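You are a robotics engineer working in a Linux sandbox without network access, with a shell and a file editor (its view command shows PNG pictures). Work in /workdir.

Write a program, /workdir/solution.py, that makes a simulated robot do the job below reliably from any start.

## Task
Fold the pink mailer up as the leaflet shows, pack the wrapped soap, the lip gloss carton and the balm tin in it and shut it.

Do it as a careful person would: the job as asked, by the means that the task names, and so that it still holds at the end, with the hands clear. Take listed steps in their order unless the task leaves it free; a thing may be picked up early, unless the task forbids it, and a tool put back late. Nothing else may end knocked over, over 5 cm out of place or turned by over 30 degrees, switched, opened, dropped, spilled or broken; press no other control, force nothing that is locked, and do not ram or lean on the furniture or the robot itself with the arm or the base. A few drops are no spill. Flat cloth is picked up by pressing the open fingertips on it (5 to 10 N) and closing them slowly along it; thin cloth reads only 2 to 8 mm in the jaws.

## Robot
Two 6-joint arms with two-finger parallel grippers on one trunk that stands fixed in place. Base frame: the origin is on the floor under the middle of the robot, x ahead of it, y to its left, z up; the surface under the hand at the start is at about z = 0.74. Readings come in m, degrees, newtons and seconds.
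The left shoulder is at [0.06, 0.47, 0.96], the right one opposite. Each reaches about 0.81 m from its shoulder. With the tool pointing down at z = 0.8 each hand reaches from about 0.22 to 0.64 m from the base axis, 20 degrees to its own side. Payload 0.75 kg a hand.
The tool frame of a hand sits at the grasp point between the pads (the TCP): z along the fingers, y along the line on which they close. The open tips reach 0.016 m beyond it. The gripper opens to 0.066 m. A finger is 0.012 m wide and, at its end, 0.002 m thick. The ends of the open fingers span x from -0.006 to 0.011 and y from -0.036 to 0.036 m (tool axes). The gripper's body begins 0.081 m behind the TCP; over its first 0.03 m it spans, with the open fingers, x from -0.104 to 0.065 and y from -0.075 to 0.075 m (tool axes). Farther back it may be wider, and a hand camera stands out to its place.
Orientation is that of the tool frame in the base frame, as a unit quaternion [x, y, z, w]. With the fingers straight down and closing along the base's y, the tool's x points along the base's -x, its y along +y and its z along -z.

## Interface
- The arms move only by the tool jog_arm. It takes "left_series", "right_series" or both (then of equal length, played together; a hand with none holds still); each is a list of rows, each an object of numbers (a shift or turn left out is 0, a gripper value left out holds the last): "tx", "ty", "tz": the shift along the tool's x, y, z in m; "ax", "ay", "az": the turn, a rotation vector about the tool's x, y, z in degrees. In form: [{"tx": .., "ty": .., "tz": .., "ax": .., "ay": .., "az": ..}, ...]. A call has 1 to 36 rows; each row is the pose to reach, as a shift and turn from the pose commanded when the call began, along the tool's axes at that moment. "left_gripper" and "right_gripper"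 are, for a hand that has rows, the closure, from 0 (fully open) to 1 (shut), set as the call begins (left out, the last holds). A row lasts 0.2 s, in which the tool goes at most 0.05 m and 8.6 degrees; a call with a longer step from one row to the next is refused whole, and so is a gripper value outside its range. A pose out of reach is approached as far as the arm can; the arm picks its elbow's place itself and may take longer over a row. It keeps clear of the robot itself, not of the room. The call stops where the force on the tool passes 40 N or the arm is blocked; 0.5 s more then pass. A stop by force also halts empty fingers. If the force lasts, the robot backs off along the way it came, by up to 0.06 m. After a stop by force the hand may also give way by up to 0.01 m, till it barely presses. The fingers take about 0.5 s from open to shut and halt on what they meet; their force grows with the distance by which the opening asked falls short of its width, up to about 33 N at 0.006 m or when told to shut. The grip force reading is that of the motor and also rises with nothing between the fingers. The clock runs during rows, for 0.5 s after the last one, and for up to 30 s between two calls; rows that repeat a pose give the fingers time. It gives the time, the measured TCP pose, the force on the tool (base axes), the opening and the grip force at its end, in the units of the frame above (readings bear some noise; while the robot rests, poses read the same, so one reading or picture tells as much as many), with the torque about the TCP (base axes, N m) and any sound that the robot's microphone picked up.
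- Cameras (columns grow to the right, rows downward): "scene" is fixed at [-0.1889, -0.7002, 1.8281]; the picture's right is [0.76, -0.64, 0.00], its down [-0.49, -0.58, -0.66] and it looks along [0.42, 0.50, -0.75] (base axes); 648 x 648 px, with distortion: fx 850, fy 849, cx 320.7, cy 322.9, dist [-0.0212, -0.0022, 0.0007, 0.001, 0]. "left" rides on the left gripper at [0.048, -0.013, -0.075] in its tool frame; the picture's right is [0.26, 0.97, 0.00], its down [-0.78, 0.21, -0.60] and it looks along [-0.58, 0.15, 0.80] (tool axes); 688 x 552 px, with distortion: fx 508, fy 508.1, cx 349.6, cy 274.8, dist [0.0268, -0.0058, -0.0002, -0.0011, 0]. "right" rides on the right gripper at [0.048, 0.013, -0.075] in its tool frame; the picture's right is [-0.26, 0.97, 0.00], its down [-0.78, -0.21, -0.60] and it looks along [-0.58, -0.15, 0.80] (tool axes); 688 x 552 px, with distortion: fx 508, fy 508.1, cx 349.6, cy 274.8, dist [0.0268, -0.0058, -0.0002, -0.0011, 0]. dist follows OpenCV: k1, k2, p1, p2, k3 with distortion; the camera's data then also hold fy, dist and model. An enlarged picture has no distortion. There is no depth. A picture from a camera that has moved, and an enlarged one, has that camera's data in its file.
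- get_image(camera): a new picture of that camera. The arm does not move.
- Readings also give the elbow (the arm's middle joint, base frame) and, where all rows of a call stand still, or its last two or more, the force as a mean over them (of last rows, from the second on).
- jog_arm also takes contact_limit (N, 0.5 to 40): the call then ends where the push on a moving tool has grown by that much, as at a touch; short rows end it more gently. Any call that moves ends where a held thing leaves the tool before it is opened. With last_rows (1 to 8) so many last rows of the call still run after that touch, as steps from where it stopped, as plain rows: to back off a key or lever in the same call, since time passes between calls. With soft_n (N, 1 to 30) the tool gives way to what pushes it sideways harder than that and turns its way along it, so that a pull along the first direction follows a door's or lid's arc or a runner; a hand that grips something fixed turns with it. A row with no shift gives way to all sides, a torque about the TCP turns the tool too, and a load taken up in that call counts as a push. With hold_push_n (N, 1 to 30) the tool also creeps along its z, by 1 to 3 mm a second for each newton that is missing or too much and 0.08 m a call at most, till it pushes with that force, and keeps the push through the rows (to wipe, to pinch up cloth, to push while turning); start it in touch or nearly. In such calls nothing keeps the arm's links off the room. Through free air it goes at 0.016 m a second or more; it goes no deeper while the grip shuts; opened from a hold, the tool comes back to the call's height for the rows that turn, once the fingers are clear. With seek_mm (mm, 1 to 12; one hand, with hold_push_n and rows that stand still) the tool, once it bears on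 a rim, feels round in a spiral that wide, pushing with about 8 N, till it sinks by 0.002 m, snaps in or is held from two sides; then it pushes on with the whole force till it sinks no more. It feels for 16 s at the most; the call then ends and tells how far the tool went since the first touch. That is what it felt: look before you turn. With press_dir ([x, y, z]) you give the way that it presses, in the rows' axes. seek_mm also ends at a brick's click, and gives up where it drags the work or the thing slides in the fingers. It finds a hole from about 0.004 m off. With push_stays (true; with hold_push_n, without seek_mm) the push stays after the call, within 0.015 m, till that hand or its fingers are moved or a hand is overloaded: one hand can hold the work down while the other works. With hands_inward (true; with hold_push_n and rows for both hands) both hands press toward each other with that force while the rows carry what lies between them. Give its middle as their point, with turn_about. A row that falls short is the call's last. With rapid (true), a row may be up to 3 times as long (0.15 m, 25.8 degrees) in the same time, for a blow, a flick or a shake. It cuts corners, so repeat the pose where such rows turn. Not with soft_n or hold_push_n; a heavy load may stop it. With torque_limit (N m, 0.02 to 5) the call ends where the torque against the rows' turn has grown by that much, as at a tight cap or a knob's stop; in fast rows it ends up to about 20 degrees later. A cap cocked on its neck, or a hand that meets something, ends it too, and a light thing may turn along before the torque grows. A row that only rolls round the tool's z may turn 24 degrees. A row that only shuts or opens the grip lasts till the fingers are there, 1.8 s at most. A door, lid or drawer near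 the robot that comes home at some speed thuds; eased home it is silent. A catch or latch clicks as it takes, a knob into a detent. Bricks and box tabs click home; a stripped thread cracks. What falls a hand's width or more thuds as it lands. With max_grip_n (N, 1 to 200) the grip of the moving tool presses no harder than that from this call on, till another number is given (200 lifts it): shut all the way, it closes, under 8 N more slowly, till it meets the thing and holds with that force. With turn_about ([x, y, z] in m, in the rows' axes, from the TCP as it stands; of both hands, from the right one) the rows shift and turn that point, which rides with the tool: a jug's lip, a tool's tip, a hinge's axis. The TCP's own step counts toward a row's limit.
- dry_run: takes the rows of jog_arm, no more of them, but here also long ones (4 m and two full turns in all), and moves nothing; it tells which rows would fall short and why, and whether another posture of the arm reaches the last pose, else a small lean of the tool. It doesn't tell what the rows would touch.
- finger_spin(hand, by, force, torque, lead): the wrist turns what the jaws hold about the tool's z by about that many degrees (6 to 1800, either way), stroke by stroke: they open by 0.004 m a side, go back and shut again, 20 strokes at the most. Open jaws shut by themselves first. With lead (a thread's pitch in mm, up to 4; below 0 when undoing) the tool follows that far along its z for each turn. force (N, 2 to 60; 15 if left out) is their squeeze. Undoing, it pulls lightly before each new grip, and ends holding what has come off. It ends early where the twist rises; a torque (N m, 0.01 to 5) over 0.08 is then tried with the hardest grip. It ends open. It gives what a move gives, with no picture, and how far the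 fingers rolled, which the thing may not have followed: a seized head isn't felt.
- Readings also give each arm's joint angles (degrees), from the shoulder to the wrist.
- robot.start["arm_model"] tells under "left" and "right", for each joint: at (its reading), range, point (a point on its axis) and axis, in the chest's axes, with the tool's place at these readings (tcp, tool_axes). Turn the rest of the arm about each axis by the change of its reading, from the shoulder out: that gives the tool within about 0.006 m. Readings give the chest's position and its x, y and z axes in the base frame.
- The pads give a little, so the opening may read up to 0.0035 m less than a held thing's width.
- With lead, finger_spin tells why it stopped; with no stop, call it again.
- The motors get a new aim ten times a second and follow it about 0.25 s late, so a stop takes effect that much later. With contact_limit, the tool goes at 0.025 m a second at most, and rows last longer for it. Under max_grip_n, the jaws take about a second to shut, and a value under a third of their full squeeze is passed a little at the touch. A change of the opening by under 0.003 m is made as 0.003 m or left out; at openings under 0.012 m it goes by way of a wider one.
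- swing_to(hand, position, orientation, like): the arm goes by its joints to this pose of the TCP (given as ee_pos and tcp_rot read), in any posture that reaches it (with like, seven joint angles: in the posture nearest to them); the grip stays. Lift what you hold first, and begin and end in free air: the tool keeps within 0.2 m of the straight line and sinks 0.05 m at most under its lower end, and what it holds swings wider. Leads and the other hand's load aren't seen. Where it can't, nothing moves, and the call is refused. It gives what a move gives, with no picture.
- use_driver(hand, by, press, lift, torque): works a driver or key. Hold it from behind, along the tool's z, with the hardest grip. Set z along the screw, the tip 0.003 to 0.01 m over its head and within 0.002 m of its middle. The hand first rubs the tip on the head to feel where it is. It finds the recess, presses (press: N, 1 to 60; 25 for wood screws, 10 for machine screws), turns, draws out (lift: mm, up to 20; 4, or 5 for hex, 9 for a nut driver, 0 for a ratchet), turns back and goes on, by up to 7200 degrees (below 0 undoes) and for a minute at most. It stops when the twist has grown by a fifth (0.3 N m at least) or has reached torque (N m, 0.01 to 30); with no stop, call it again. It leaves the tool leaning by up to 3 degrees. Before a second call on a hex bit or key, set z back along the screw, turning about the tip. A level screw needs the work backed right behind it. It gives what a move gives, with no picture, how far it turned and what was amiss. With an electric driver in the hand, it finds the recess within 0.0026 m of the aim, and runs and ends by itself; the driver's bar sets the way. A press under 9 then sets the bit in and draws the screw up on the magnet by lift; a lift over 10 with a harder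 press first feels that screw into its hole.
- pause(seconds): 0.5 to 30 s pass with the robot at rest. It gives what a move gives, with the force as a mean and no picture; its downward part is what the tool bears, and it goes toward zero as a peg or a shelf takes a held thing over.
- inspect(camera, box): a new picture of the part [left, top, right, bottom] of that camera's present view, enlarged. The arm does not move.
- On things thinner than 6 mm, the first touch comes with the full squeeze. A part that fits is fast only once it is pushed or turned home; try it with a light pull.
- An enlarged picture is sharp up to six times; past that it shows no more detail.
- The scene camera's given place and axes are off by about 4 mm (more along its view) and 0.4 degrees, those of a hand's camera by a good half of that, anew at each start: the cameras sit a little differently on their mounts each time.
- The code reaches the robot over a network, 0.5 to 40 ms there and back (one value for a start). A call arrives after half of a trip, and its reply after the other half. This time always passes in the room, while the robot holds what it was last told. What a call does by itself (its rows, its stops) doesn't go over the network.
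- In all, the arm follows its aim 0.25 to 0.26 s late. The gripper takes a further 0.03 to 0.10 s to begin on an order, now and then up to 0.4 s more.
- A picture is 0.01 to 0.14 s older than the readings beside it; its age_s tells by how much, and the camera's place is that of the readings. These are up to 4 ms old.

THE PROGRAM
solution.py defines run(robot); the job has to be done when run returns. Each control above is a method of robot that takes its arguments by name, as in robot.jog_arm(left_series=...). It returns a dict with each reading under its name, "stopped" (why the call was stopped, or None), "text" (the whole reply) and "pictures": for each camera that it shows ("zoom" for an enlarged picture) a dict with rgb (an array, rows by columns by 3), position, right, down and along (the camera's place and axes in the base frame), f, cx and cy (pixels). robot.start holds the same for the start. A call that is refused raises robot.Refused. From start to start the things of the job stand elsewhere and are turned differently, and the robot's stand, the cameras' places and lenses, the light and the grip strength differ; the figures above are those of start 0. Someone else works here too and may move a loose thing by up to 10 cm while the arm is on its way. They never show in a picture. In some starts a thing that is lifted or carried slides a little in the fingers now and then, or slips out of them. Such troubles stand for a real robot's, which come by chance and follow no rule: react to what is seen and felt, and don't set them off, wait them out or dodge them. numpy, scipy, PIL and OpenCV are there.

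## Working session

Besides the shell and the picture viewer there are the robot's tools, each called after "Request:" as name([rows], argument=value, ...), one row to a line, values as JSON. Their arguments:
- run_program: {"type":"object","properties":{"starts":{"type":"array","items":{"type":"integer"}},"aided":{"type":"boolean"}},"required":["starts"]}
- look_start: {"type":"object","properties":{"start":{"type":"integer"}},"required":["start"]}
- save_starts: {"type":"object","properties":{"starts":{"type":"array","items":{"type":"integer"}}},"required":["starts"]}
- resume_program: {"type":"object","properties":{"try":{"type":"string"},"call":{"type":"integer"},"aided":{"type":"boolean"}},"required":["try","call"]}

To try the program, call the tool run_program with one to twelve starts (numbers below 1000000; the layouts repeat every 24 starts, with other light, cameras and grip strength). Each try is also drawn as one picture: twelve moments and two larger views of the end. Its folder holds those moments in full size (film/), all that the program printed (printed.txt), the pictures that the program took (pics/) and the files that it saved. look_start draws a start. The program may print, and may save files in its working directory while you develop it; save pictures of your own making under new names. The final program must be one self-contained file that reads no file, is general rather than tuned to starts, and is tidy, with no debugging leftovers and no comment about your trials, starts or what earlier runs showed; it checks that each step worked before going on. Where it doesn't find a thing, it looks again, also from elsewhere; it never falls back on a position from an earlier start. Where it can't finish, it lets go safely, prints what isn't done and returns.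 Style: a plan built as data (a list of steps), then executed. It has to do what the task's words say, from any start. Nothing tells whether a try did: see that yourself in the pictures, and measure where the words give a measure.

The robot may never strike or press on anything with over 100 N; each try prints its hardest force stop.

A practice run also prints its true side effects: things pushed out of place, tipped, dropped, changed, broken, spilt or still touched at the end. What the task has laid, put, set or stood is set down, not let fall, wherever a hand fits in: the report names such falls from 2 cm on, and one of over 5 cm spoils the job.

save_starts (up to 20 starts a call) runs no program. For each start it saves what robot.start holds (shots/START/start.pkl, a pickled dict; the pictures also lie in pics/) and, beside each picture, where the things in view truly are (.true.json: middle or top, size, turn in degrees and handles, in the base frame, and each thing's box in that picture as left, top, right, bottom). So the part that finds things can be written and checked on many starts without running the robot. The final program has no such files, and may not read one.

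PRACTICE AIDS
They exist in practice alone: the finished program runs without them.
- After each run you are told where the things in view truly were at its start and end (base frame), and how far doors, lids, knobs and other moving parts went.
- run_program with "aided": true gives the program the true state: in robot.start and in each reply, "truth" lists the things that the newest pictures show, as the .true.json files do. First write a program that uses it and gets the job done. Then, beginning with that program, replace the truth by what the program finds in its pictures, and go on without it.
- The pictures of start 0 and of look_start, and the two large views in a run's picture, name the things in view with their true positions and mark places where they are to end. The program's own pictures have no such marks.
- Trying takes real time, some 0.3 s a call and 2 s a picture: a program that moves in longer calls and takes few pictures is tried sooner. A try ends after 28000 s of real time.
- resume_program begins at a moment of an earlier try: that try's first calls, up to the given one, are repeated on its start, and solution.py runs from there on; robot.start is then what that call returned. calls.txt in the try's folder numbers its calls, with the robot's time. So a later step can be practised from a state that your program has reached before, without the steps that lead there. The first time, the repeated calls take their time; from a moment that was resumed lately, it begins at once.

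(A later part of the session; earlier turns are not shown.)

```bash
cd /workdir; ls; wc -l src/* dev/*; cat dev/mk.sh; cat src/10_geometry.py src/20_arm.py
```

```text
__pycache__
dev
out
pics
runs
shots
solution.py
src
start0
    96 src/10_geometry.py
   321 src/20_arm.py
    90 src/30_camera.py
   125 src/40_blank.py
    46 src/45_mailer.py
   170 src/46_sight.py
    69 src/47_ways.py
    49 src/48_items.py
    88 src/50_survey.py
   243 src/55_job.py
   428 src/60_steps.py
   121 dev/base0.py
    81 dev/coll.py
    65 dev/dry.py
   250 dev/harness.py
    17 dev/lib.py
     3 dev/mk.sh
    12 dev/mont.py
    18 dev/plot.py
    19 dev/rect.py
    66 dev/vis0.py
    16 dev/vtest.py
  2393 total
#!/bin/bash
# usage: dev/mk.sh < experiment  -> solution.py
cd /workdir; cat src/[1-8]*.py dev/harness.py - > solution.py; python3 -m py_compile solution.py
import re

import cv2
import numpy as np
from scipy import ndimage
from scipy.optimize import least_squares
from scipy.sparse.csgraph import dijkstra
from scipy.spatial import ConvexHull
from scipy.spatial.transform import Rotation

# Lengths are in metres and angles in degrees unless a name says otherwise.
MM = 0.001
TABLE = 0.74
HANDS = ("left", "right")
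SENSE = {"left": -1, "right": 1}
OTHER = {"left": "right", "right": "left"}
EX, EY, EZ = np.eye(3)


class Trouble(Exception):
    """A step that could not be done."""


# ---------------------------------------------------------------- geometry

def unit(v):
    v = np.asarray(v, float)
    return v / np.linalg.norm(v)


def turn(axis, degrees):
    return cv2.Rodrigues(np.asarray(axis, float) * np.radians(degrees))[0]


def pose(R, p=(0, 0, 0)):
    T = np.eye(4)
    T[:3, :3], T[:3, 3] = R, p
    return T


def shift(x=0.0, y=0.0, z=0.0):
    return pose(np.eye(3), (x, y, z))


def flat(x, y, yaw, z=0.0):
    return pose(turn(EZ, yaw), (x, y, z))


def yaw_of(T):
    return np.degrees(np.arctan2(T[1, 0], T[0, 0]))


def inv(T):
    return pose(T[:3, :3].T, -T[:3, :3].T @ T[:3, 3])


def apply(T, points):
    return np.asarray(points, float) @ T[:3, :3].T + T[:3, 3]


def twist(x):
    """The pose of a shift (m) and a rotation vector (radians)."""
    return pose(cv2.Rodrigues(np.array(x[3:6], float))[0], x[:3])


def rotvec(R):
    return Rotation.from_matrix(R[:3, :3]).as_rotvec()


def apart(A, B):
    """Distance and angle between two poses."""
    cosine = (np.trace(A[:3, :3].T @ B[:3, :3]) - 1) / 2
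    return np.linalg.norm(A[:3, 3] - B[:3, 3]), np.degrees(np.arccos(np.clip(cosine, -1, 1)))


def blend(A, B, s):
    R = A[:3, :3] @ cv2.Rodrigues(rotvec(A[:3, :3].T @ B[:3, :3]) * s)[0]
    return pose(R, A[:3, 3] * (1 - s) + B[:3, 3] * s)


def wrap(degrees, period=360):
    return (degrees + period / 2) % period - period / 2


def soften(r):
    """Residuals under a Cauchy loss."""
    return np.sign(r) * np.sqrt(np.log1p(r * r))


def facing(heading, tilt, roll=0.0):
    """Tool axes: fingers tilted from straight down toward a heading, then rolled.

    With no roll the jaws close along a level line and the camera is underneath."""
    return turn(EZ, heading) @ turn(EY, 180 - tilt) @ turn(EZ, roll)


# ---------------------------------------------------------------- one arm

UPPER_ARM, FOREARM, WRIST_TO_TCP, ELBOW_BEND = 0.3059, 0.3, 0.1997, 11.23
JOINT_LOW = np.array([-172, -100, 16, -165, -100, -162.0])
JOINT_HIGH = np.array([172, 67.5, 172, 165, 122, 162.0])
JOINT_FRICTION = np.array([0.15, 0.57, 0.4, 0.13, 0.25, 0.1])    # degrees of lag
JOINT_DRAG = np.array([0.0, 0.09, 0.0, 0.0, 0.0, 0.0])           # more lag, per N m of weight
JOINT_SAG = np.array([0.0, 0.215, 0.12, 0.4, 0.4, 0.0])          # degrees per N m of weight
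JOINT_GIVE = np.array([0.4, 0.19, 0.15, 0.6, 0.6, 2.0])          # degrees per N m of push
FULL_OPENING = 0.066
TIP_X, TIP_Z = 0.0032, 0.0159
FINGER_BALLS = np.array([(3, 1.5, 11, 5), (2, 5, -2, 9), (1, 9, -18, 14), (0, 15, -38, 21), (0, 15, -60, 25)]) * MM
HAND_BALLS = np.array([*[(0, y, -81, 23) for y in (-58, -29, 0, 29, 58)], (43, 10, -86, 29), (43, -10, -86, 29),
                       (0, 0, -120, 41), (0, 0, -160, 41), (-48, 0, -122, 24), (-84, 0, -108, 30)]) * MM
FOREARM_BALLS = 7


def tip(finger=0, opening=FULL_OPENING):
    """The end of a finger (-1 or 1 along the tool's y; 0 is between them), in tool axes."""
    return np.array([TIP_X, finger * opening / 2, TIP_Z])


class Arm:
    """Kinematics of an arm, with what has been learnt of its offsets and friction."""

    push = np.zeros(3)                     # the force that the fingertips are to press with

    def __init__(self, name):
        self.name = name
        self.sense = -1 if name == "left" else 1
        self.shoulder = np.array([0.06, -0.47 * self.sense, 0.96])
        self.offset = np.zeros(6)          # true joint angles less their readings
        self.camera = np.eye(4)            # the camera's true pose in the tool frame
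        self.bias = np.zeros((2, 6))       # lag that the model misses, going down and up
        self.lead = np.zeros(6)            # the way that each joint was last driven
        self.joints = self.aim = self.command = None
        self.opening, self.shut = FULL_OPENING, False

    def chain(self, q):
        """The joints' axes, points on them and the tool's pose."""
        R1 = turn(EZ, self.sense * q[0])
        elbow = self.shoulder + R1 @ turn(EY, q[1] + ELBOW_BEND)[:, 2] * UPPER_ARM
        R2 = R1 @ turn(EY, q[1] + q[2])
        wrist = elbow + R2[:, 2] * FOREARM
        R3 = R2 @ turn(EZ, self.sense * q[3])
        R = R3 @ turn(EY, q[4]) @ turn(EZ, self.sense * q[5])
        axes = np.array([self.sense * EZ, R1[:, 1], R1[:, 1],
                         self.sense * R2[:, 2], R3[:, 1], self.sense * R[:, 2]])
        points = np.array([self.shoulder, self.shoulder, elbow, wrist, wrist, wrist])
        return axes, points, pose(R, wrist + R[:, 2] * WRIST_TO_TCP)

    def tool(self, q=None):
        return self.chain(self.joints if q is None else q)[2]

    def jacobian(self, q):
        """Shift of the TCP for a degree of each joint."""
        axes, points, T = self.chain(q)
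        return np.cross(axes, T[:3, 3] - points).T * np.radians(1)

    def solve(self, T):
        """Joint angles for a tool pose, or None where it is out of reach."""
        w = T[:3, 3] - WRIST_TO_TCP * T[:3, 2] - self.shoulder
        d = np.linalg.norm(w)
        if not 0.05 < d < UPPER_ARM + FOREARM:
            return None
        heading = np.degrees(np.arctan2(w[1], w[0]))
        bend = np.degrees(np.arccos((d * d - UPPER_ARM ** 2 - FOREARM ** 2) / (2 * UPPER_ARM * FOREARM)))
        lean = np.degrees(np.arctan2(np.hypot(w[0], w[1]), w[2])
                          - np.arccos((d * d + UPPER_ARM ** 2 - FOREARM ** 2) / (2 * UPPER_ARM * d)))
        R = (turn(EZ, heading) @ turn(EY, lean + bend)).T @ T[:3, :3]
        roll, pitch, spin = np.degrees([np.arctan2(R[1, 2], R[0, 2]), np.arccos(np.clip(R[2, 2], -1, 1)),
                                        np.arctan2(R[2, 1], -R[2, 0])])
        return np.array([self.sense * heading, lean - ELBOW_BEND, bend + ELBOW_BEND,
                         self.sense * roll, pitch, self.sense * spin])

    def margin(self, T):
        """Degrees that a pose leaves to the joints' limits and to a straight wrist."""
        q = self.solve(T)
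        if q is None:
            return -90.0
        q = q - self.offset
        return min((q - JOINT_LOW).min(), (JOINT_HIGH - q).min(), q[4] - 8)

    def body(self, q, opening=FULL_OPENING):
        """Balls that stand for the hand and the forearm: rows of a centre and a radius."""
        _, points, T = self.chain(q)
        balls = np.vstack([FINGER_BALLS + (0, opening / 2, 0, 0), FINGER_BALLS * (1, -1, 1, 1) - (0, opening / 2, 0, 0), HAND_BALLS])
        balls[:, :3] = apply(T, balls[:, :3])
        return np.vstack([balls, np.linspace([*points[3], 0.036], [*points[2], 0.05], FOREARM_BALLS)])

    def weight_torque(self, q):
        axes, points, T = self.chain(q)
        masses = ((0.79, 0.3 * points[1] + 0.7 * points[2], 1), (0.73, (points[2] + points[3]) / 2, 2),
                  (0.115, points[3] + 0.04 * T[:3, 2], 4), (0.6, apply(T, (-0.015, 0, -0.1)), 5))
        torque = np.zeros(6)
        for mass, centre, last in masses:
            lever = centre - points[:last + 1]
            torque[:last + 1] += 9.81 * mass * (lever[:, 0] * axes[:last + 1, 1] - lever[:, 1] * axes[:last + 1, 0])
        return torque

    def order(self, q, lead):
        """The pose to command for the joints to come to rest at q when driven the ways of lead."""
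        up = (lead + 1) / 2
        weight = self.weight_torque(q)
        lag = JOINT_SAG * weight - (JOINT_FRICTION + JOINT_DRAG * abs(weight)) * lead
        lag += self.bias[0] * (1 - up) + self.bias[1] * up - JOINT_GIVE * np.degrees(self.jacobian(q).T @ self.push)
        return self.tool(q - self.offset - lag)

    def read(self, reply):
        """Take the joints from a reply, refined by the finer reading of the TCP."""
        q = np.array(reply[self.name + "_joint angles"], float)[[0, 1, 3, 4, 5, 6]]
        J = self.jacobian(q)
        miss = np.array(reply[self.name + "_ee_pos"]) - self.tool(q)[:3, 3]
        q += J.T @ np.linalg.solve(J @ J.T + np.eye(3) * (0.12 * MM / 0.05) ** 2, miss)
        self.joints = q + self.offset
        self.opening = reply[self.name + "_opening"]

    def rest(self):
        """The robot holds the arm where it is read."""
        self.command = self.tool(self.joints - self.offset)
        self.aim, self.lead, self.push = self.joints.copy(), np.zeros(6), np.zeros(3)

    def learn(self, moved):
        """Take up the lag seen after a move through free air."""
        for j in np.flatnonzero((abs(self.lead) > 0.99) & moved):
            self.bias[int(self.lead[j] > 0), j] += np.clip(0.85 * (self.joints[j] - self.aim[j]), -0.5, 0.5)
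        self.bias = np.clip(self.bias, -0.8, 0.8)


# ---------------------------------------------------------------- both arms

class Rig:
    """Moves both arms along paths of true tool poses."""

    def __init__(self, robot):
        self.robot, self.clicks = robot, 0
        self.arms = {name: Arm(name) for name in HANDS}
        self.note(robot.start)
        for arm in self.arms.values():
            arm.rest()
            arm.camera = inv(arm.command) @ camera_pose(robot.start["pictures"][arm.name])

    def note(self, reply):
        self.reply = reply
        self.clicks += sum(line.count("click") for line in reply.get("text", "").splitlines() if line.startswith("heard"))
        for arm in self.arms.values():
            arm.read(reply)

    def anchor(self, names=HANDS):
        """Make the commanded poses known."""
        for arm in (self.arms[name] for name in names):
            self.note(self.robot.swing_to(
                hand=arm.name, position=arm.command[:3, 3].tolist(),
                orientation=Rotation.from_matrix(arm.command[:3, :3]).as_quat().tolist()))

    def picture(self, camera):
        return self.robot.get_image(camera=camera)["pictures"][camera]

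    def send(self, orders, jaws, **options):
        """Play commanded poses; tell whether they ran to their end."""
        while any(orders.values()):
            call, played = dict(options), 36
            for name, poses in orders.items():
                steps = [inv(self.arms[name].command) @ T for T in poses[:played]]
                call[name + "_series"] = [
                    dict(zip(("tx", "ty", "tz", "ax", "ay", "az"), [*S[:3, 3].tolist(), *np.degrees(rotvec(S)).tolist()]))
                    for S in steps]
                if name in jaws:
                    self.arms[name].shut = jaws[name] < MM
                    call[name + "_gripper"] = float(np.clip(1 - jaws[name] / FULL_OPENING, 0, 1))
            self.note(self.robot.jog_arm(**call))
            stop = self.reply["stopped"] or ""
            if "held thing left" in stop:
                row = re.search(r"row (\d+)", stop)
                played = min(int(row.group(1)) if row else 1, len(steps))
                orders = self.rejoin({name: poses[played - 1:] for name, poses in orders.items()})
            elif "commanded pose is now the measured" in stop:
                idle = {name: [arm.command] for name, arm in self.arms.items() if name not in orders and arm.push.any()}
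                rows = self.rejoin(idle, moved=[name for name in HANDS if name not in idle])
                if idle:
                    self.send({name: rows[name] for name in idle}, {})
                return False
            elif "out of reach" in self.reply["text"]:
                self.recover(orders)
                return max(map(float, re.findall(r"short by ([\d.]+) m", self.reply["text"])), default=1) < 0.007
            else:
                for name, poses in orders.items():
                    self.arms[name].command = poses[:played][-1]
                orders = {name: poses[played:] for name, poses in orders.items()}
        return True

    def rejoin(self, rest, moved=()):
        """After a stop, the orders that lead both hands back to the rest of their way."""
        kept = {arm: (arm.aim, arm.lead, arm.push) for name, arm in self.arms.items() if name not in moved}
        count = max([1, *map(len, rest.values())])
        rest = {name: rest.get(name, [arm.command] * count) for name, arm in self.arms.items()}
        self.recover(HANDS)
        for arm, state in kept.items():
            arm.aim, arm.lead, arm.push = state
        orders = {name: [arm.command] for name, arm in self.arms.items()}
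        self.extend(orders, {name: poses[0] for name, poses in rest.items()})
        return {name: orders[name][1:] + rest[name][1:] for name in HANDS}

    def recover(self, names):
        """After a stop, take up from where the hands are."""
        for arm in (self.arms[name] for name in names):
            arm.rest()
            arm.command = arm.order(arm.aim, arm.lead)
        try:
            self.anchor(names)
        except self.robot.Refused:
            for name in names:
                self.arms[name].rest()

    def play(self, tracks, jaws=None, pushes=None, wait=0, free=False, **options):
        """Follow rows of true joint angles, leading each joint by its friction."""
        jaws, pushes = jaws or {}, pushes or {}
        arms = [self.arms[name] for name in set(tracks) | set(jaws)]
        count = max([len(rows) for rows in tracks.values()] + [1])
        before = {arm.name: arm.joints.copy() for arm in arms}
        orders = {arm.name: [arm.command] for arm in arms}
        for k in range(count):
            goals, leads = {}, {}
            for arm in arms:
                rows = tracks.get(arm.name, [arm.aim])
                goals[arm] = rows[min(k, len(rows) - 1)]
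                leads[arm] = np.clip(arm.lead + (goals[arm] - arm.aim) / 0.04, -1, 1)
            if any(abs(leads[arm] - arm.lead)[1:3].max() > 1 for arm in arms):
                self.extend(orders, {arm.name: arm.order(arm.aim, leads[arm]) for arm in arms})
            for arm in arms:
                arm.bias *= np.exp(-abs(goals[arm] - arm.aim) / 25)
                arm.aim, arm.lead = goals[arm], leads[arm]
                arm.push = pushes[arm.name][k] if arm.name in pushes else arm.push
            self.extend(orders, {arm.name: arm.order(arm.aim, arm.lead) for arm in arms})
        done = self.send({name: poses[1:] + poses[-1:] * wait for name, poses in orders.items()}, jaws, **options)
        if done and free:
            for arm in arms:
                arm.learn(abs(arm.joints - before[arm.name]) > 0.15)
        return done

    @staticmethod
    def extend(orders, poses):
        """Add one pose for each hand, in as many rows as the longest step needs."""
        gaps = [apart(orders[name][-1], T) for name, T in poses.items()]
        count = int(max(max(d / 0.047, a / 8.0) for d, a in gaps)) + 1
        for name, T in poses.items():
            last = orders[name][-1]
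            orders[name] += [blend(last, T, (k + 1) / count) for k in range(count)]

    def reach(self, name, T):
        q = self.arms[name].solve(T)
        if q is None:
            raise Trouble(f"a pose is out of the {name} hand's reach")
        return q

    def line(self, ways, speed=0.05, forces=None, **options):
        """Go straight through the poses given for each hand, pushing with the forces given for them."""
        ways = {name: [way] if isinstance(way, np.ndarray) else list(way) for name, way in ways.items()}
        at = {name: self.arms[name].tool(self.arms[name].aim) for name in ways}
        tracks, pushes = {name: [] for name in ways}, {name: [self.arms[name].push] for name in forces or {}}
        for k in range(max(map(len, ways.values()))):
            to = {name: way[min(k, len(way) - 1)] for name, way in ways.items()}
            longest = max(max(d, a * 0.0015) for d, a in (apart(at[name], to[name]) for name in ways))
            count = int(longest / (0.2 * speed) + 0.8) or 1
            for name in ways:
                tracks[name] += [self.reach(name, blend(at[name], to[name], (i + 1) / count)) for i in range(count)]
            for name, rows in pushes.items():
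                rows += list(np.linspace(rows[-1], forces[name][k], count + 1)[1:])
            at = to
        return self.play(tracks, pushes={name: rows[1:] for name, rows in pushes.items()}, **options)

    def glide(self, ways, **options):
        """Go through the poses given for each hand by turning the joints evenly."""
        ways = {name: [way] if isinstance(way, np.ndarray) else list(way) for name, way in ways.items()}
        at = {name: self.arms[name].aim for name in ways}
        tracks = {name: [] for name in ways}
        legs = max(map(len, ways.values()))
        for k in range(legs):
            to = {name: self.reach(name, way[min(k, len(way) - 1)]) for name, way in ways.items()}
            count = int(max((abs(to[name] - at[name]) / (3.5, 3.5, 4.5, 6, 6, 7)).max() for name in ways)) + 1
            shares = list((np.arange(count) + 1) / count)
            if k == legs - 1:
                shares[-1:] = [1 - 0.4 / count, 1 - 0.1 / count, 1]
            for name in ways:
                tracks[name] += [at[name] + (to[name] - at[name]) * s for s in shares]
            at = to
        return self.play(tracks, **{"free": True, **options})

    def settle(self, *names, within=0.6 * MM):
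        """Correct hands that stand in free air until they are where they were sent."""
        for _ in range(4):
            orders = {}
            for arm in (self.arms[name] for name in names):
                miss, J = arm.aim - arm.joints, arm.jacobian(arm.aim)
                if np.linalg.norm(J @ miss) > within:
                    wrong = np.linalg.norm(J, axis=0) * abs(miss) > within / 3
                    arm.lead[wrong] = np.sign(miss[wrong])
                    orders[arm.name] = wrong
            if not orders:
                return
            self.play({name: [self.arms[name].aim] for name in orders})
            for name, wrong in orders.items():
                self.arms[name].learn(wrong)

    def press(self, forces):
        """Have hands that touch something press down on it from where they are."""
        orders = {}
        for name, force in forces.items():
            arm = self.arms[name]
            first, start = arm.push, arm.tool(arm.aim)
            start[2, 3] = arm.tool()[2, 3]
            arm.aim, orders[name] = self.reach(name, start), []
            for share in (0.25, 0.5, 0.75, 1, 1):
                arm.push = first * (1 - share) - EZ * force * share
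                orders[name].append(arm.order(arm.aim, arm.lead))
        return self.send(orders, {})

    def jaws(self, openings, wait=3, **options):
        return self.play({}, jaws=openings, wait=wait, **options)
```

```bash
cd /workdir; cat src/30_camera.py src/45_mailer.py src/46_sight.py
```

```text
# ---------------------------------------------------------------- cameras

def camera_pose(picture):
    R = np.column_stack([picture["right"], picture["down"], picture["along"]])
    return pose(Rotation.from_matrix(R).as_matrix(), picture["position"])


def pixels(picture, points):
    """Where points, given in the camera's axes, lie in the picture."""
    depth = np.maximum(points[..., 2], 1e-3)
    x, y = points[..., 0] / depth, points[..., 1] / depth
    if picture.get("dist") is not None:
        k1, k2, p1, p2, _ = picture["dist"]
        r2 = np.minimum(x * x + y * y, 2)
        gain = 1 + k1 * r2 + k2 * r2 * r2
        x, y = (x * gain + 2 * p1 * x * y + p2 * (r2 + 2 * x * x),
                y * gain + p1 * (r2 + 2 * y * y) + 2 * p2 * x * y)
    return np.stack([picture["cx"] + picture["f"] * x, picture["cy"] + picture.get("fy", picture["f"]) * y], -1)


def sample(image, at):
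    at = np.clip(at, -1e4, 1e4).astype(np.float32)
    return cv2.remap(image, at[..., 0], at[..., 1], cv2.INTER_LINEAR, borderMode=cv2.BORDER_REPLICATE)


def in_view(picture, at, border=3):
    height, width = picture["rgb"].shape[:2]
    return (at[..., 0] > border) & (at[..., 0] < width - 1 - border) & \
        (at[..., 1] > border) & (at[..., 1] < height - 1 - border)


def edge_normals(picture, T, points, along, inside):
    """Picture places of edge points and the normals there that lead away from the inside points."""
    at = pixels(picture, apply(T, points))
    tangent = pixels(picture, apply(T, points + 1e-4 * along)) - at
    normal = tangent[:, ::-1] * (1, -1) / (np.linalg.norm(tangent, axis=1, keepdims=True) + 1e-12)
    return at, normal * np.sign(((at - pixels(picture, apply(T, inside))) * normal).sum(1, keepdims=True))


def finger_outline():
    """Points, directions and inner points of the open fingers' ends as the hand's camera sees them."""
    points, along = [], []
    for side in (-1, 1):
        for share, back in zip(np.linspace(0.15, 0.85, 8), np.linspace(2, 16, 8)):
            points += [(8.05 - 9.67 * share, side * 33, 15.9),
                       (-1.62 - 0.352 * back, side * (33 + 0.095 * back), 15.9 - back),
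                       (8.05 + 0.209 * back, side * (35.9 + 0.408 * back), 15.9 - back)]
            along += [(1, 0, 0), (-0.352, side * 0.095, -1), (0.209, side * 0.408, -1)]
    points = np.array(points) * MM
    return points, np.array(along, float), np.sign(points) * (0, 0.034, 0) + (0.002, 0, 0.006)


def fit_mount(pictures, camera):
    """The camera's pose in the tool frame, from where the open fingers show in its pictures."""
    points, along, inside = finger_outline()
    greys = [cv2.GaussianBlur(p["rgb"].astype(np.float32).mean(2), (0, 0), 0.8) for p in pictures]
    x = np.zeros(6)
    for span in (40, 25, 12, 6, 3):
        at, normal = edge_normals(pictures[0], inv(camera @ twist(x)), points, along, inside)
        steps = np.arange(-span, span + 0.01, 0.25)
        rise = 0
        for grey in greys:
            profile = sample(grey, at[:, None] + steps[:, None] * normal[:, None])
            rise += ndimage.gaussian_filter1d(profile, 3, order=1) / (ndimage.minimum_filter1d(profile, 25) + 40)
        seen = at + steps[rise.argmax(1), None] * normal

        def misses(x):
            across = ((pixels(pictures[0], apply(inv(camera @ twist(x)), points)) - seen) * normal).sum(1)
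            return np.r_[soften(across / max(span / 6, 0.5)), x[:3] / 0.0025, x[3:] / 0.004]
        x = least_squares(misses, x, x_scale=0.003).x
    return camera @ twist(x)


def pink_map(picture):
    """A picture that is positive on the pink card, and the brightness as a share of the card's."""
    if "pink" not in picture:
        smooth = cv2.GaussianBlur(picture["rgb"].astype(np.float32), (0, 0), 0.8) + 8
        red, green, blue = np.moveaxis(smooth, 2, 0)
        hue, light = np.log(blue / green) + 0.9 * np.log(red / green), smooth.max(2)
        lit = light > 0.35 * np.percentile(light, 80)
        wood = min(np.percentile(hue[lit], 15), -0.12)
        rosy = lit & (hue > max(wood + 0.3, 0.05))
        card = np.median(hue[rosy]) if rosy.sum() > 500 else 0.27
        light /= np.median(light[rosy]) if rosy.sum() > 500 else 200
        picture["hue"] = ((hue - wood) / (card - wood)).astype(np.float32)
        picture["light"] = light
        picture["pink"] = np.minimum(picture["hue"] - 0.6, light - 0.55).astype(np.float32)
    return picture["pink"], picture["light"]


# ---------------------------------------------------------------- the mailer's panels

def both_halves(half):
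    return half + [(-u, v) for u, v in half[::-1] if u]


def panel_table():
    """For each panel: its parent, a point of its crease, the way out from it, and its outline (mm, laid flat)."""
    table = {
        "floor": (None, (0, 0), (0, 0), both_halves([(94, -59.5), (94, 59.5)])),
        "front wall": ("floor", (0, -59.5), (0, -1),
                       both_halves([(0, -111), (6, -113), (9.5, -117), (11, -122), (90.6, -122), (90.6, -59.5)])),
        "back wall": ("floor", (0, 59.5), (0, 1), both_halves([(90.6, 59.5), (90.6, 122.5), (82, 122.5)])),
        "lid": ("back wall", (0, 122.5), (0, 1), both_halves([(82, 122.5), (82, 230), (82, 237), (77.4, 237)])),
        "tuck flap": ("lid", (0, 237), (0, 1), both_halves(
            [(77.4, 237), (77.4, 273), (75.4, 281.6), (70.4, 288.8), (63.6, 293), (57, 294)]))}
    ear = [(90.6, 62.4), (141.4, 62.4), (145, 66.4), (145, 104.6), (120, 118.3), (90.6, 120.3)]
    for side, sense in (("left", -1), ("right", 1)):
        for name, parent, crease, outline in (
                ("front ear", "front wall", 90.6, [(u, -v) for u, v in ear[::-1]]),
                ("back ear", "back wall", 90.6, ear),
                ("outer wall", "floor", 94, [(94, -60.5), (157, -60.5), (157, -56.4), (157, 56.4), (157, 60.5), (94, 60.5)]),
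                ("wall top", side + " outer wall", 157, [(157, -56.4), (164, -56.1), (164, 56.1), (157, 56.4)]),
                ("inner wall", side + " wall top", 164, [
                    (164, -56.1), (224.4, -53.2), (224.4, -42), (227.5, -40), (227.5, -22), (224.4, -20), (224.4, 20),
                    (227.5, 22), (227.5, 40), (224.4, 42), (224.4, 53.2), (164, 56.1)]),
                ("lid wing", "lid", 82, [(82, 125), (91, 126.6), (100, 131), (108.4, 137), (116.4, 144.6), (124.4, 154.4),
                                         (130.4, 162.6), (136, 173), (136, 211.6), (82, 230)])):
            table[f"{side} {name}"] = (parent, (sense * crease, 0), (sense, 0), [(sense * u, v) for u, v in outline[::sense]])
    return {name: (parent, np.array([*point, 1.5]) * MM, np.array([*out, 0.0]), np.array(outline) * MM)
            for name, (parent, point, out, outline) in table.items()}


PANELS = panel_table()


def panel_poses(angles):
    """For each panel, the pose that takes it from the flat blank to its folded place."""
    poses = {}
    for name, (parent, point, out, _) in PANELS.items():
        if parent is None:
            poses[name] = np.eye(4)
        else:
            R = turn(np.cross(out, EZ), angles.get(name, 0.0))
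            poses[name] = poses[parent] @ pose(R, point - R @ point)
    return poses
# ---------------------------------------------------------------- seeing the folded mailer

POSE_SLACK = {"x": 0.03, "y": 0.03, "yaw": 10}
PANEL_SIDES = {name: ConvexHull(panel[3]).equations for name, panel in PANELS.items()}


def rocked(degrees):
    """The mailer's pose when it is tipped back about the crease of its back wall."""
    R, point = turn(EX, -degrees), np.array([0, 0.0595, 0])
    return pose(R, point - R @ point)


def placed_panels(state):
    """The panels' poses in the base frame. A state holds x, y, yaw, rock and each crease's angle."""
    floor = flat(state["x"], state["y"], state["yaw"], TABLE) @ rocked(state["rock"])
    return np.array([floor @ T for T in panel_poses(state).values()])


def panel_edges():
    """Points on the panels' outlines: their panels, places and directions."""
    parts = [along_polygon(panel[3], 5 * MM, 3 * MM) for panel in PANELS.values()]
    owner = np.concatenate([np.full(len(points), k) for k, (points, _) in enumerate(parts)])
    return owner, *(np.insert(np.vstack(rows), 2, 0, 1) for rows in zip(*parts))


EDGE_OWNER, EDGE_POINTS, EDGE_ALONG = panel_edges()


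def carry(poses, points):
    """Points, each taken along by its own pose."""
    return np.einsum("nij,nj->ni", poses[:, :3, :3], points) + poses[:, :3, 3]


def first_hit(poses, rays):
    """For rays from the origin: the first panel that they meet (-1 if none), and at what multiple of their length."""
    nearest, which = np.full(len(rays), np.inf), np.full(len(rays), -1)
    for k, (T, sides) in enumerate(zip(poses, PANEL_SIDES.values())):
        eye, ways = inv(T)[:3, 3], rays @ T[:3, :3]
        far = (CARD * (eye[2] > 0) - eye[2]) / (ways[:, 2] + 1e-12)
        hit = (((eye + far[:, None] * ways)[:, :2] @ sides[:, :2].T + sides[:, 2]).max(1) < 0) & (far < nearest) & (far > 0)
        nearest[hit], which[hit] = far[hit], k
    return which, nearest


class Sight:
    """A picture, with its camera's true pose, to which the mailer's model is fitted."""

    def __init__(self, picture, camera, balls=()):
        self.picture, self.seeing = picture, inv(camera)
        pink_map(picture)
        self.logs = np.log(cv2.GaussianBlur(picture["rgb"].astype(np.float32), (0, 0), 1.1) + 20)
        self.free = np.ones(picture["light"].shape, np.float32)
        for *centre, radius in balls:
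            point = apply(self.seeing, centre)
            size = int((radius + 0.012) * picture["f"] / point[2])
            cv2.circle(self.free, np.clip(pixels(picture, point), -5000, 5000).astype(int).tolist(), size, 0, -1)
        self.trust = self.free * np.clip((picture["light"] - 0.13) / 0.12, 0, 1)
        self.card = (np.clip((picture["hue"] - 0.6) / 0.25, -1, 1) * self.trust).astype(np.float32)

    def shape(self, poses):
        """The part of the picture that the panels cover."""
        mask = np.zeros(self.card.shape, np.uint8)
        for T, (*_, outline) in zip(poses, PANELS.values()):
            corners = pixels(self.picture, apply(T, np.insert(outline, 2, CARD * (T[:3, 2] @ T[:3, 3] < 0), 1)))
            cv2.fillPoly(mask, [np.round(np.clip(corners, -3000, 3000) * 8).astype(np.int32)], 1, shift=3)
        return mask

    def edges(self, poses):
        """The edges that show: panels, points on them, picture places, outward normals, and which are the rim."""
        toward = np.einsum("ki,ki->k", poses[:, :3, 2], poses[:, :3, 3]) / np.linalg.norm(poses[:, :3, 3], axis=1)
        own = poses[EDGE_OWNER]
        local = EDGE_POINTS + np.outer(toward[EDGE_OWNER] < 0, CARD * EZ)
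        points = carry(own, local)
        at = pixels(self.picture, points)
        normal = (pixels(self.picture, carry(own, local + 1e-4 * EDGE_ALONG)) - at)[:, ::-1] * (1, -1)
        normal *= np.sign(toward[EDGE_OWNER, None]) / (np.linalg.norm(normal, axis=1, keepdims=True) + 1e-12)
        beside = points + np.insert(normal, 2, 0, 1) * 3 * MM
        which, far = first_hit(poses, np.vstack([points, beside]))
        behind, beyond = which[len(at):], far[len(at):]
        step = np.einsum("ni,ni->n", own[:, :3, 2], beside * np.minimum(beyond, 9)[:, None] - points)
        same = (abs(np.einsum("ni,ni->n", own[:, :3, 2], poses[behind, :3, 2])) > 0.93) & (abs(step) < 2.5 * MM)
        shown = (far[:len(at)] > 0.9975) & (beyond > 0.99) & ~same & (abs(toward[EDGE_OWNER]) > 0.06)
        shown &= in_view(self.picture, at, 8) & (sample(self.free, at[None])[0] > 0.9)
        return EDGE_OWNER[shown], local[shown], at[shown], normal[shown], behind[shown] < 0

    def contrast(self, at, normal, steps):
        """How fast the colour changes across edges, at steps along their normals."""
        places, along = at[:, None] + steps[:, None] * normal[:, None], normal[:, None, ::-1] * (1, -1)
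        change = sum(sample(self.logs, places + k * along + normal[:, None]) - sample(self.logs, places + k * along - normal[:, None])
                     for k in (-3, 0, 3))
        return np.linalg.norm(change, axis=2) / 3

    def merit(self, state):
        """How well a state explains the card's area and its inner edges, in square pixels."""
        poses = self.seeing @ placed_panels(state)
        _, _, at, normal, rim = self.edges(poses)
        merit = float((self.card * self.shape(poses)).sum())
        if (~rim).any():
            strength = self.contrast(at[~rim], normal[~rim], np.array([-2.0, 0, 2])).max(1)
            merit += 30 * (np.minimum(strength / 0.14, 1) - 0.45).sum()
        return merit

    def match(self, state, span):
        """Where the model's edges are seen, within a span of pixels."""
        owner, local, at, normal, rim = self.edges(self.seeing @ placed_panels(state))
        if not len(at):
            return owner, local, at, normal, rim
        steps = np.arange(-span, span + 0.01, 0.5)
        places = at[:, None] + steps[:, None] * normal[:, None]
        pink = sample(self.picture["hue"], places) - 0.6
        leaves = (pink > 0) & (np.roll(pink, -1, 1) <= 0) & (steps < span) & (sample(self.trust, places) > 0.5)
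        strength = self.contrast(at, normal, steps)
        peaks = (strength == ndimage.maximum_filter1d(strength, 5)) & (strength > 0.07) & (abs(steps) < span)
        worth = np.where(rim[:, None], leaves, peaks * np.minimum(strength, 0.3)) * np.exp(-(steps / span) ** 2)
        found = worth.max(1) > 0
        seen = at + (steps[worth.argmax(1)] + 0.25 * rim)[:, None] * normal
        return owner[found], local[found], seen[found], normal[found], rim[found]

    def refine(self, state, slack, spans):
        """Fit the quantities named in slack, each held to its present value as loosely as given."""
        names, scale = list(slack), np.array(list(slack.values()), float)
        start, x = np.array([state[name] for name in names]), np.zeros(len(slack))

        def moved(x):
            return {**state, **dict(zip(names, start + x * scale))}

        def misses(x):
            points = carry((self.seeing @ placed_panels(moved(x)))[owner], local)
            return ((pixels(self.picture, points) - seen) * normal).sum(1) / max(span / 4, 1)
        for span in spans:
            owner, local, seen, normal, rim = self.match(moved(x), span)
            for _ in range(2):
                miss = misses(x)
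                J = np.array([misses(x + 0.01 * step) - miss for step in np.eye(len(x))]) / 0.01
                weight = np.where(rim, 0.3, 0.12) / (1 + miss ** 2)
                x = x - np.linalg.solve(J * weight @ J.T + np.eye(len(x)), J * weight @ miss + x)
        return moved(x)

    def locate(self, state, reach, turns):
        """The place and yaw, near those of a state, at which the model covers the card best."""
        step, best = 4, (-np.inf, state)
        middle = np.array([state["x"], state["y"], TABLE + 0.03])
        J = (pixels(self.picture, apply(self.seeing, middle + np.eye(3)[:2] * MM)) - pixels(self.picture, apply(self.seeing, middle))) / MM
        pad = int(reach * abs(J).max() / step) + 1
        card = cv2.copyMakeBorder(cv2.resize(self.card, None, fx=1 / step, fy=1 / step, interpolation=cv2.INTER_AREA),
                                  pad, pad, pad, pad, cv2.BORDER_CONSTANT)
        for yaw in state["yaw"] + np.array(turns):
            mask = self.shape(self.seeing @ placed_panels({**state, "yaw": yaw})).astype(np.float32)
            fit = cv2.matchTemplate(card, cv2.resize(mask, None, fx=1 / step, fy=1 / step, interpolation=cv2.INTER_AREA), cv2.TM_CCORR)
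            x, y = middle[:2] + (np.array(cv2.minMaxLoc(fit)[3]) - pad) * step @ np.linalg.inv(J)
            best = max(best, (fit.max(), {**state, "x": x, "y": y, "yaw": yaw}), key=lambda option: option[0])
        return best[1]

    def fit(self, state, slack, doubtful=()):
        """The state that the picture shows. Doubtful angles are searched over their whole range."""
        def polished(state):
            for name in doubtful:
                other = max(({**state, name: angle} for angle in range(-20, 125, 5)), key=self.merit)
                state = other if self.merit(other) > self.merit(state) + 12 * abs(other[name] - state[name]) ** 0.8 else state
            return self.refine(state, slack, (12, 8, 5, 3, 3))
        options = [state, self.locate(state, 0.13, range(-32, 33, 4))]
        return polished(max((polished(self.refine(option, slack, (16, 10))) for option in options), key=self.merit))

    def agrees(self, state):
        """Whether enough of the model's rim is seen where the model has it."""
        count = self.edges(self.seeing @ placed_panels(state))[4].sum()
        self.share = self.match(state, 3)[4].sum() / max(count, 1), count  # dev
        return count > 50 and self.match(state, 3)[4].sum() > 0.65 * count
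```

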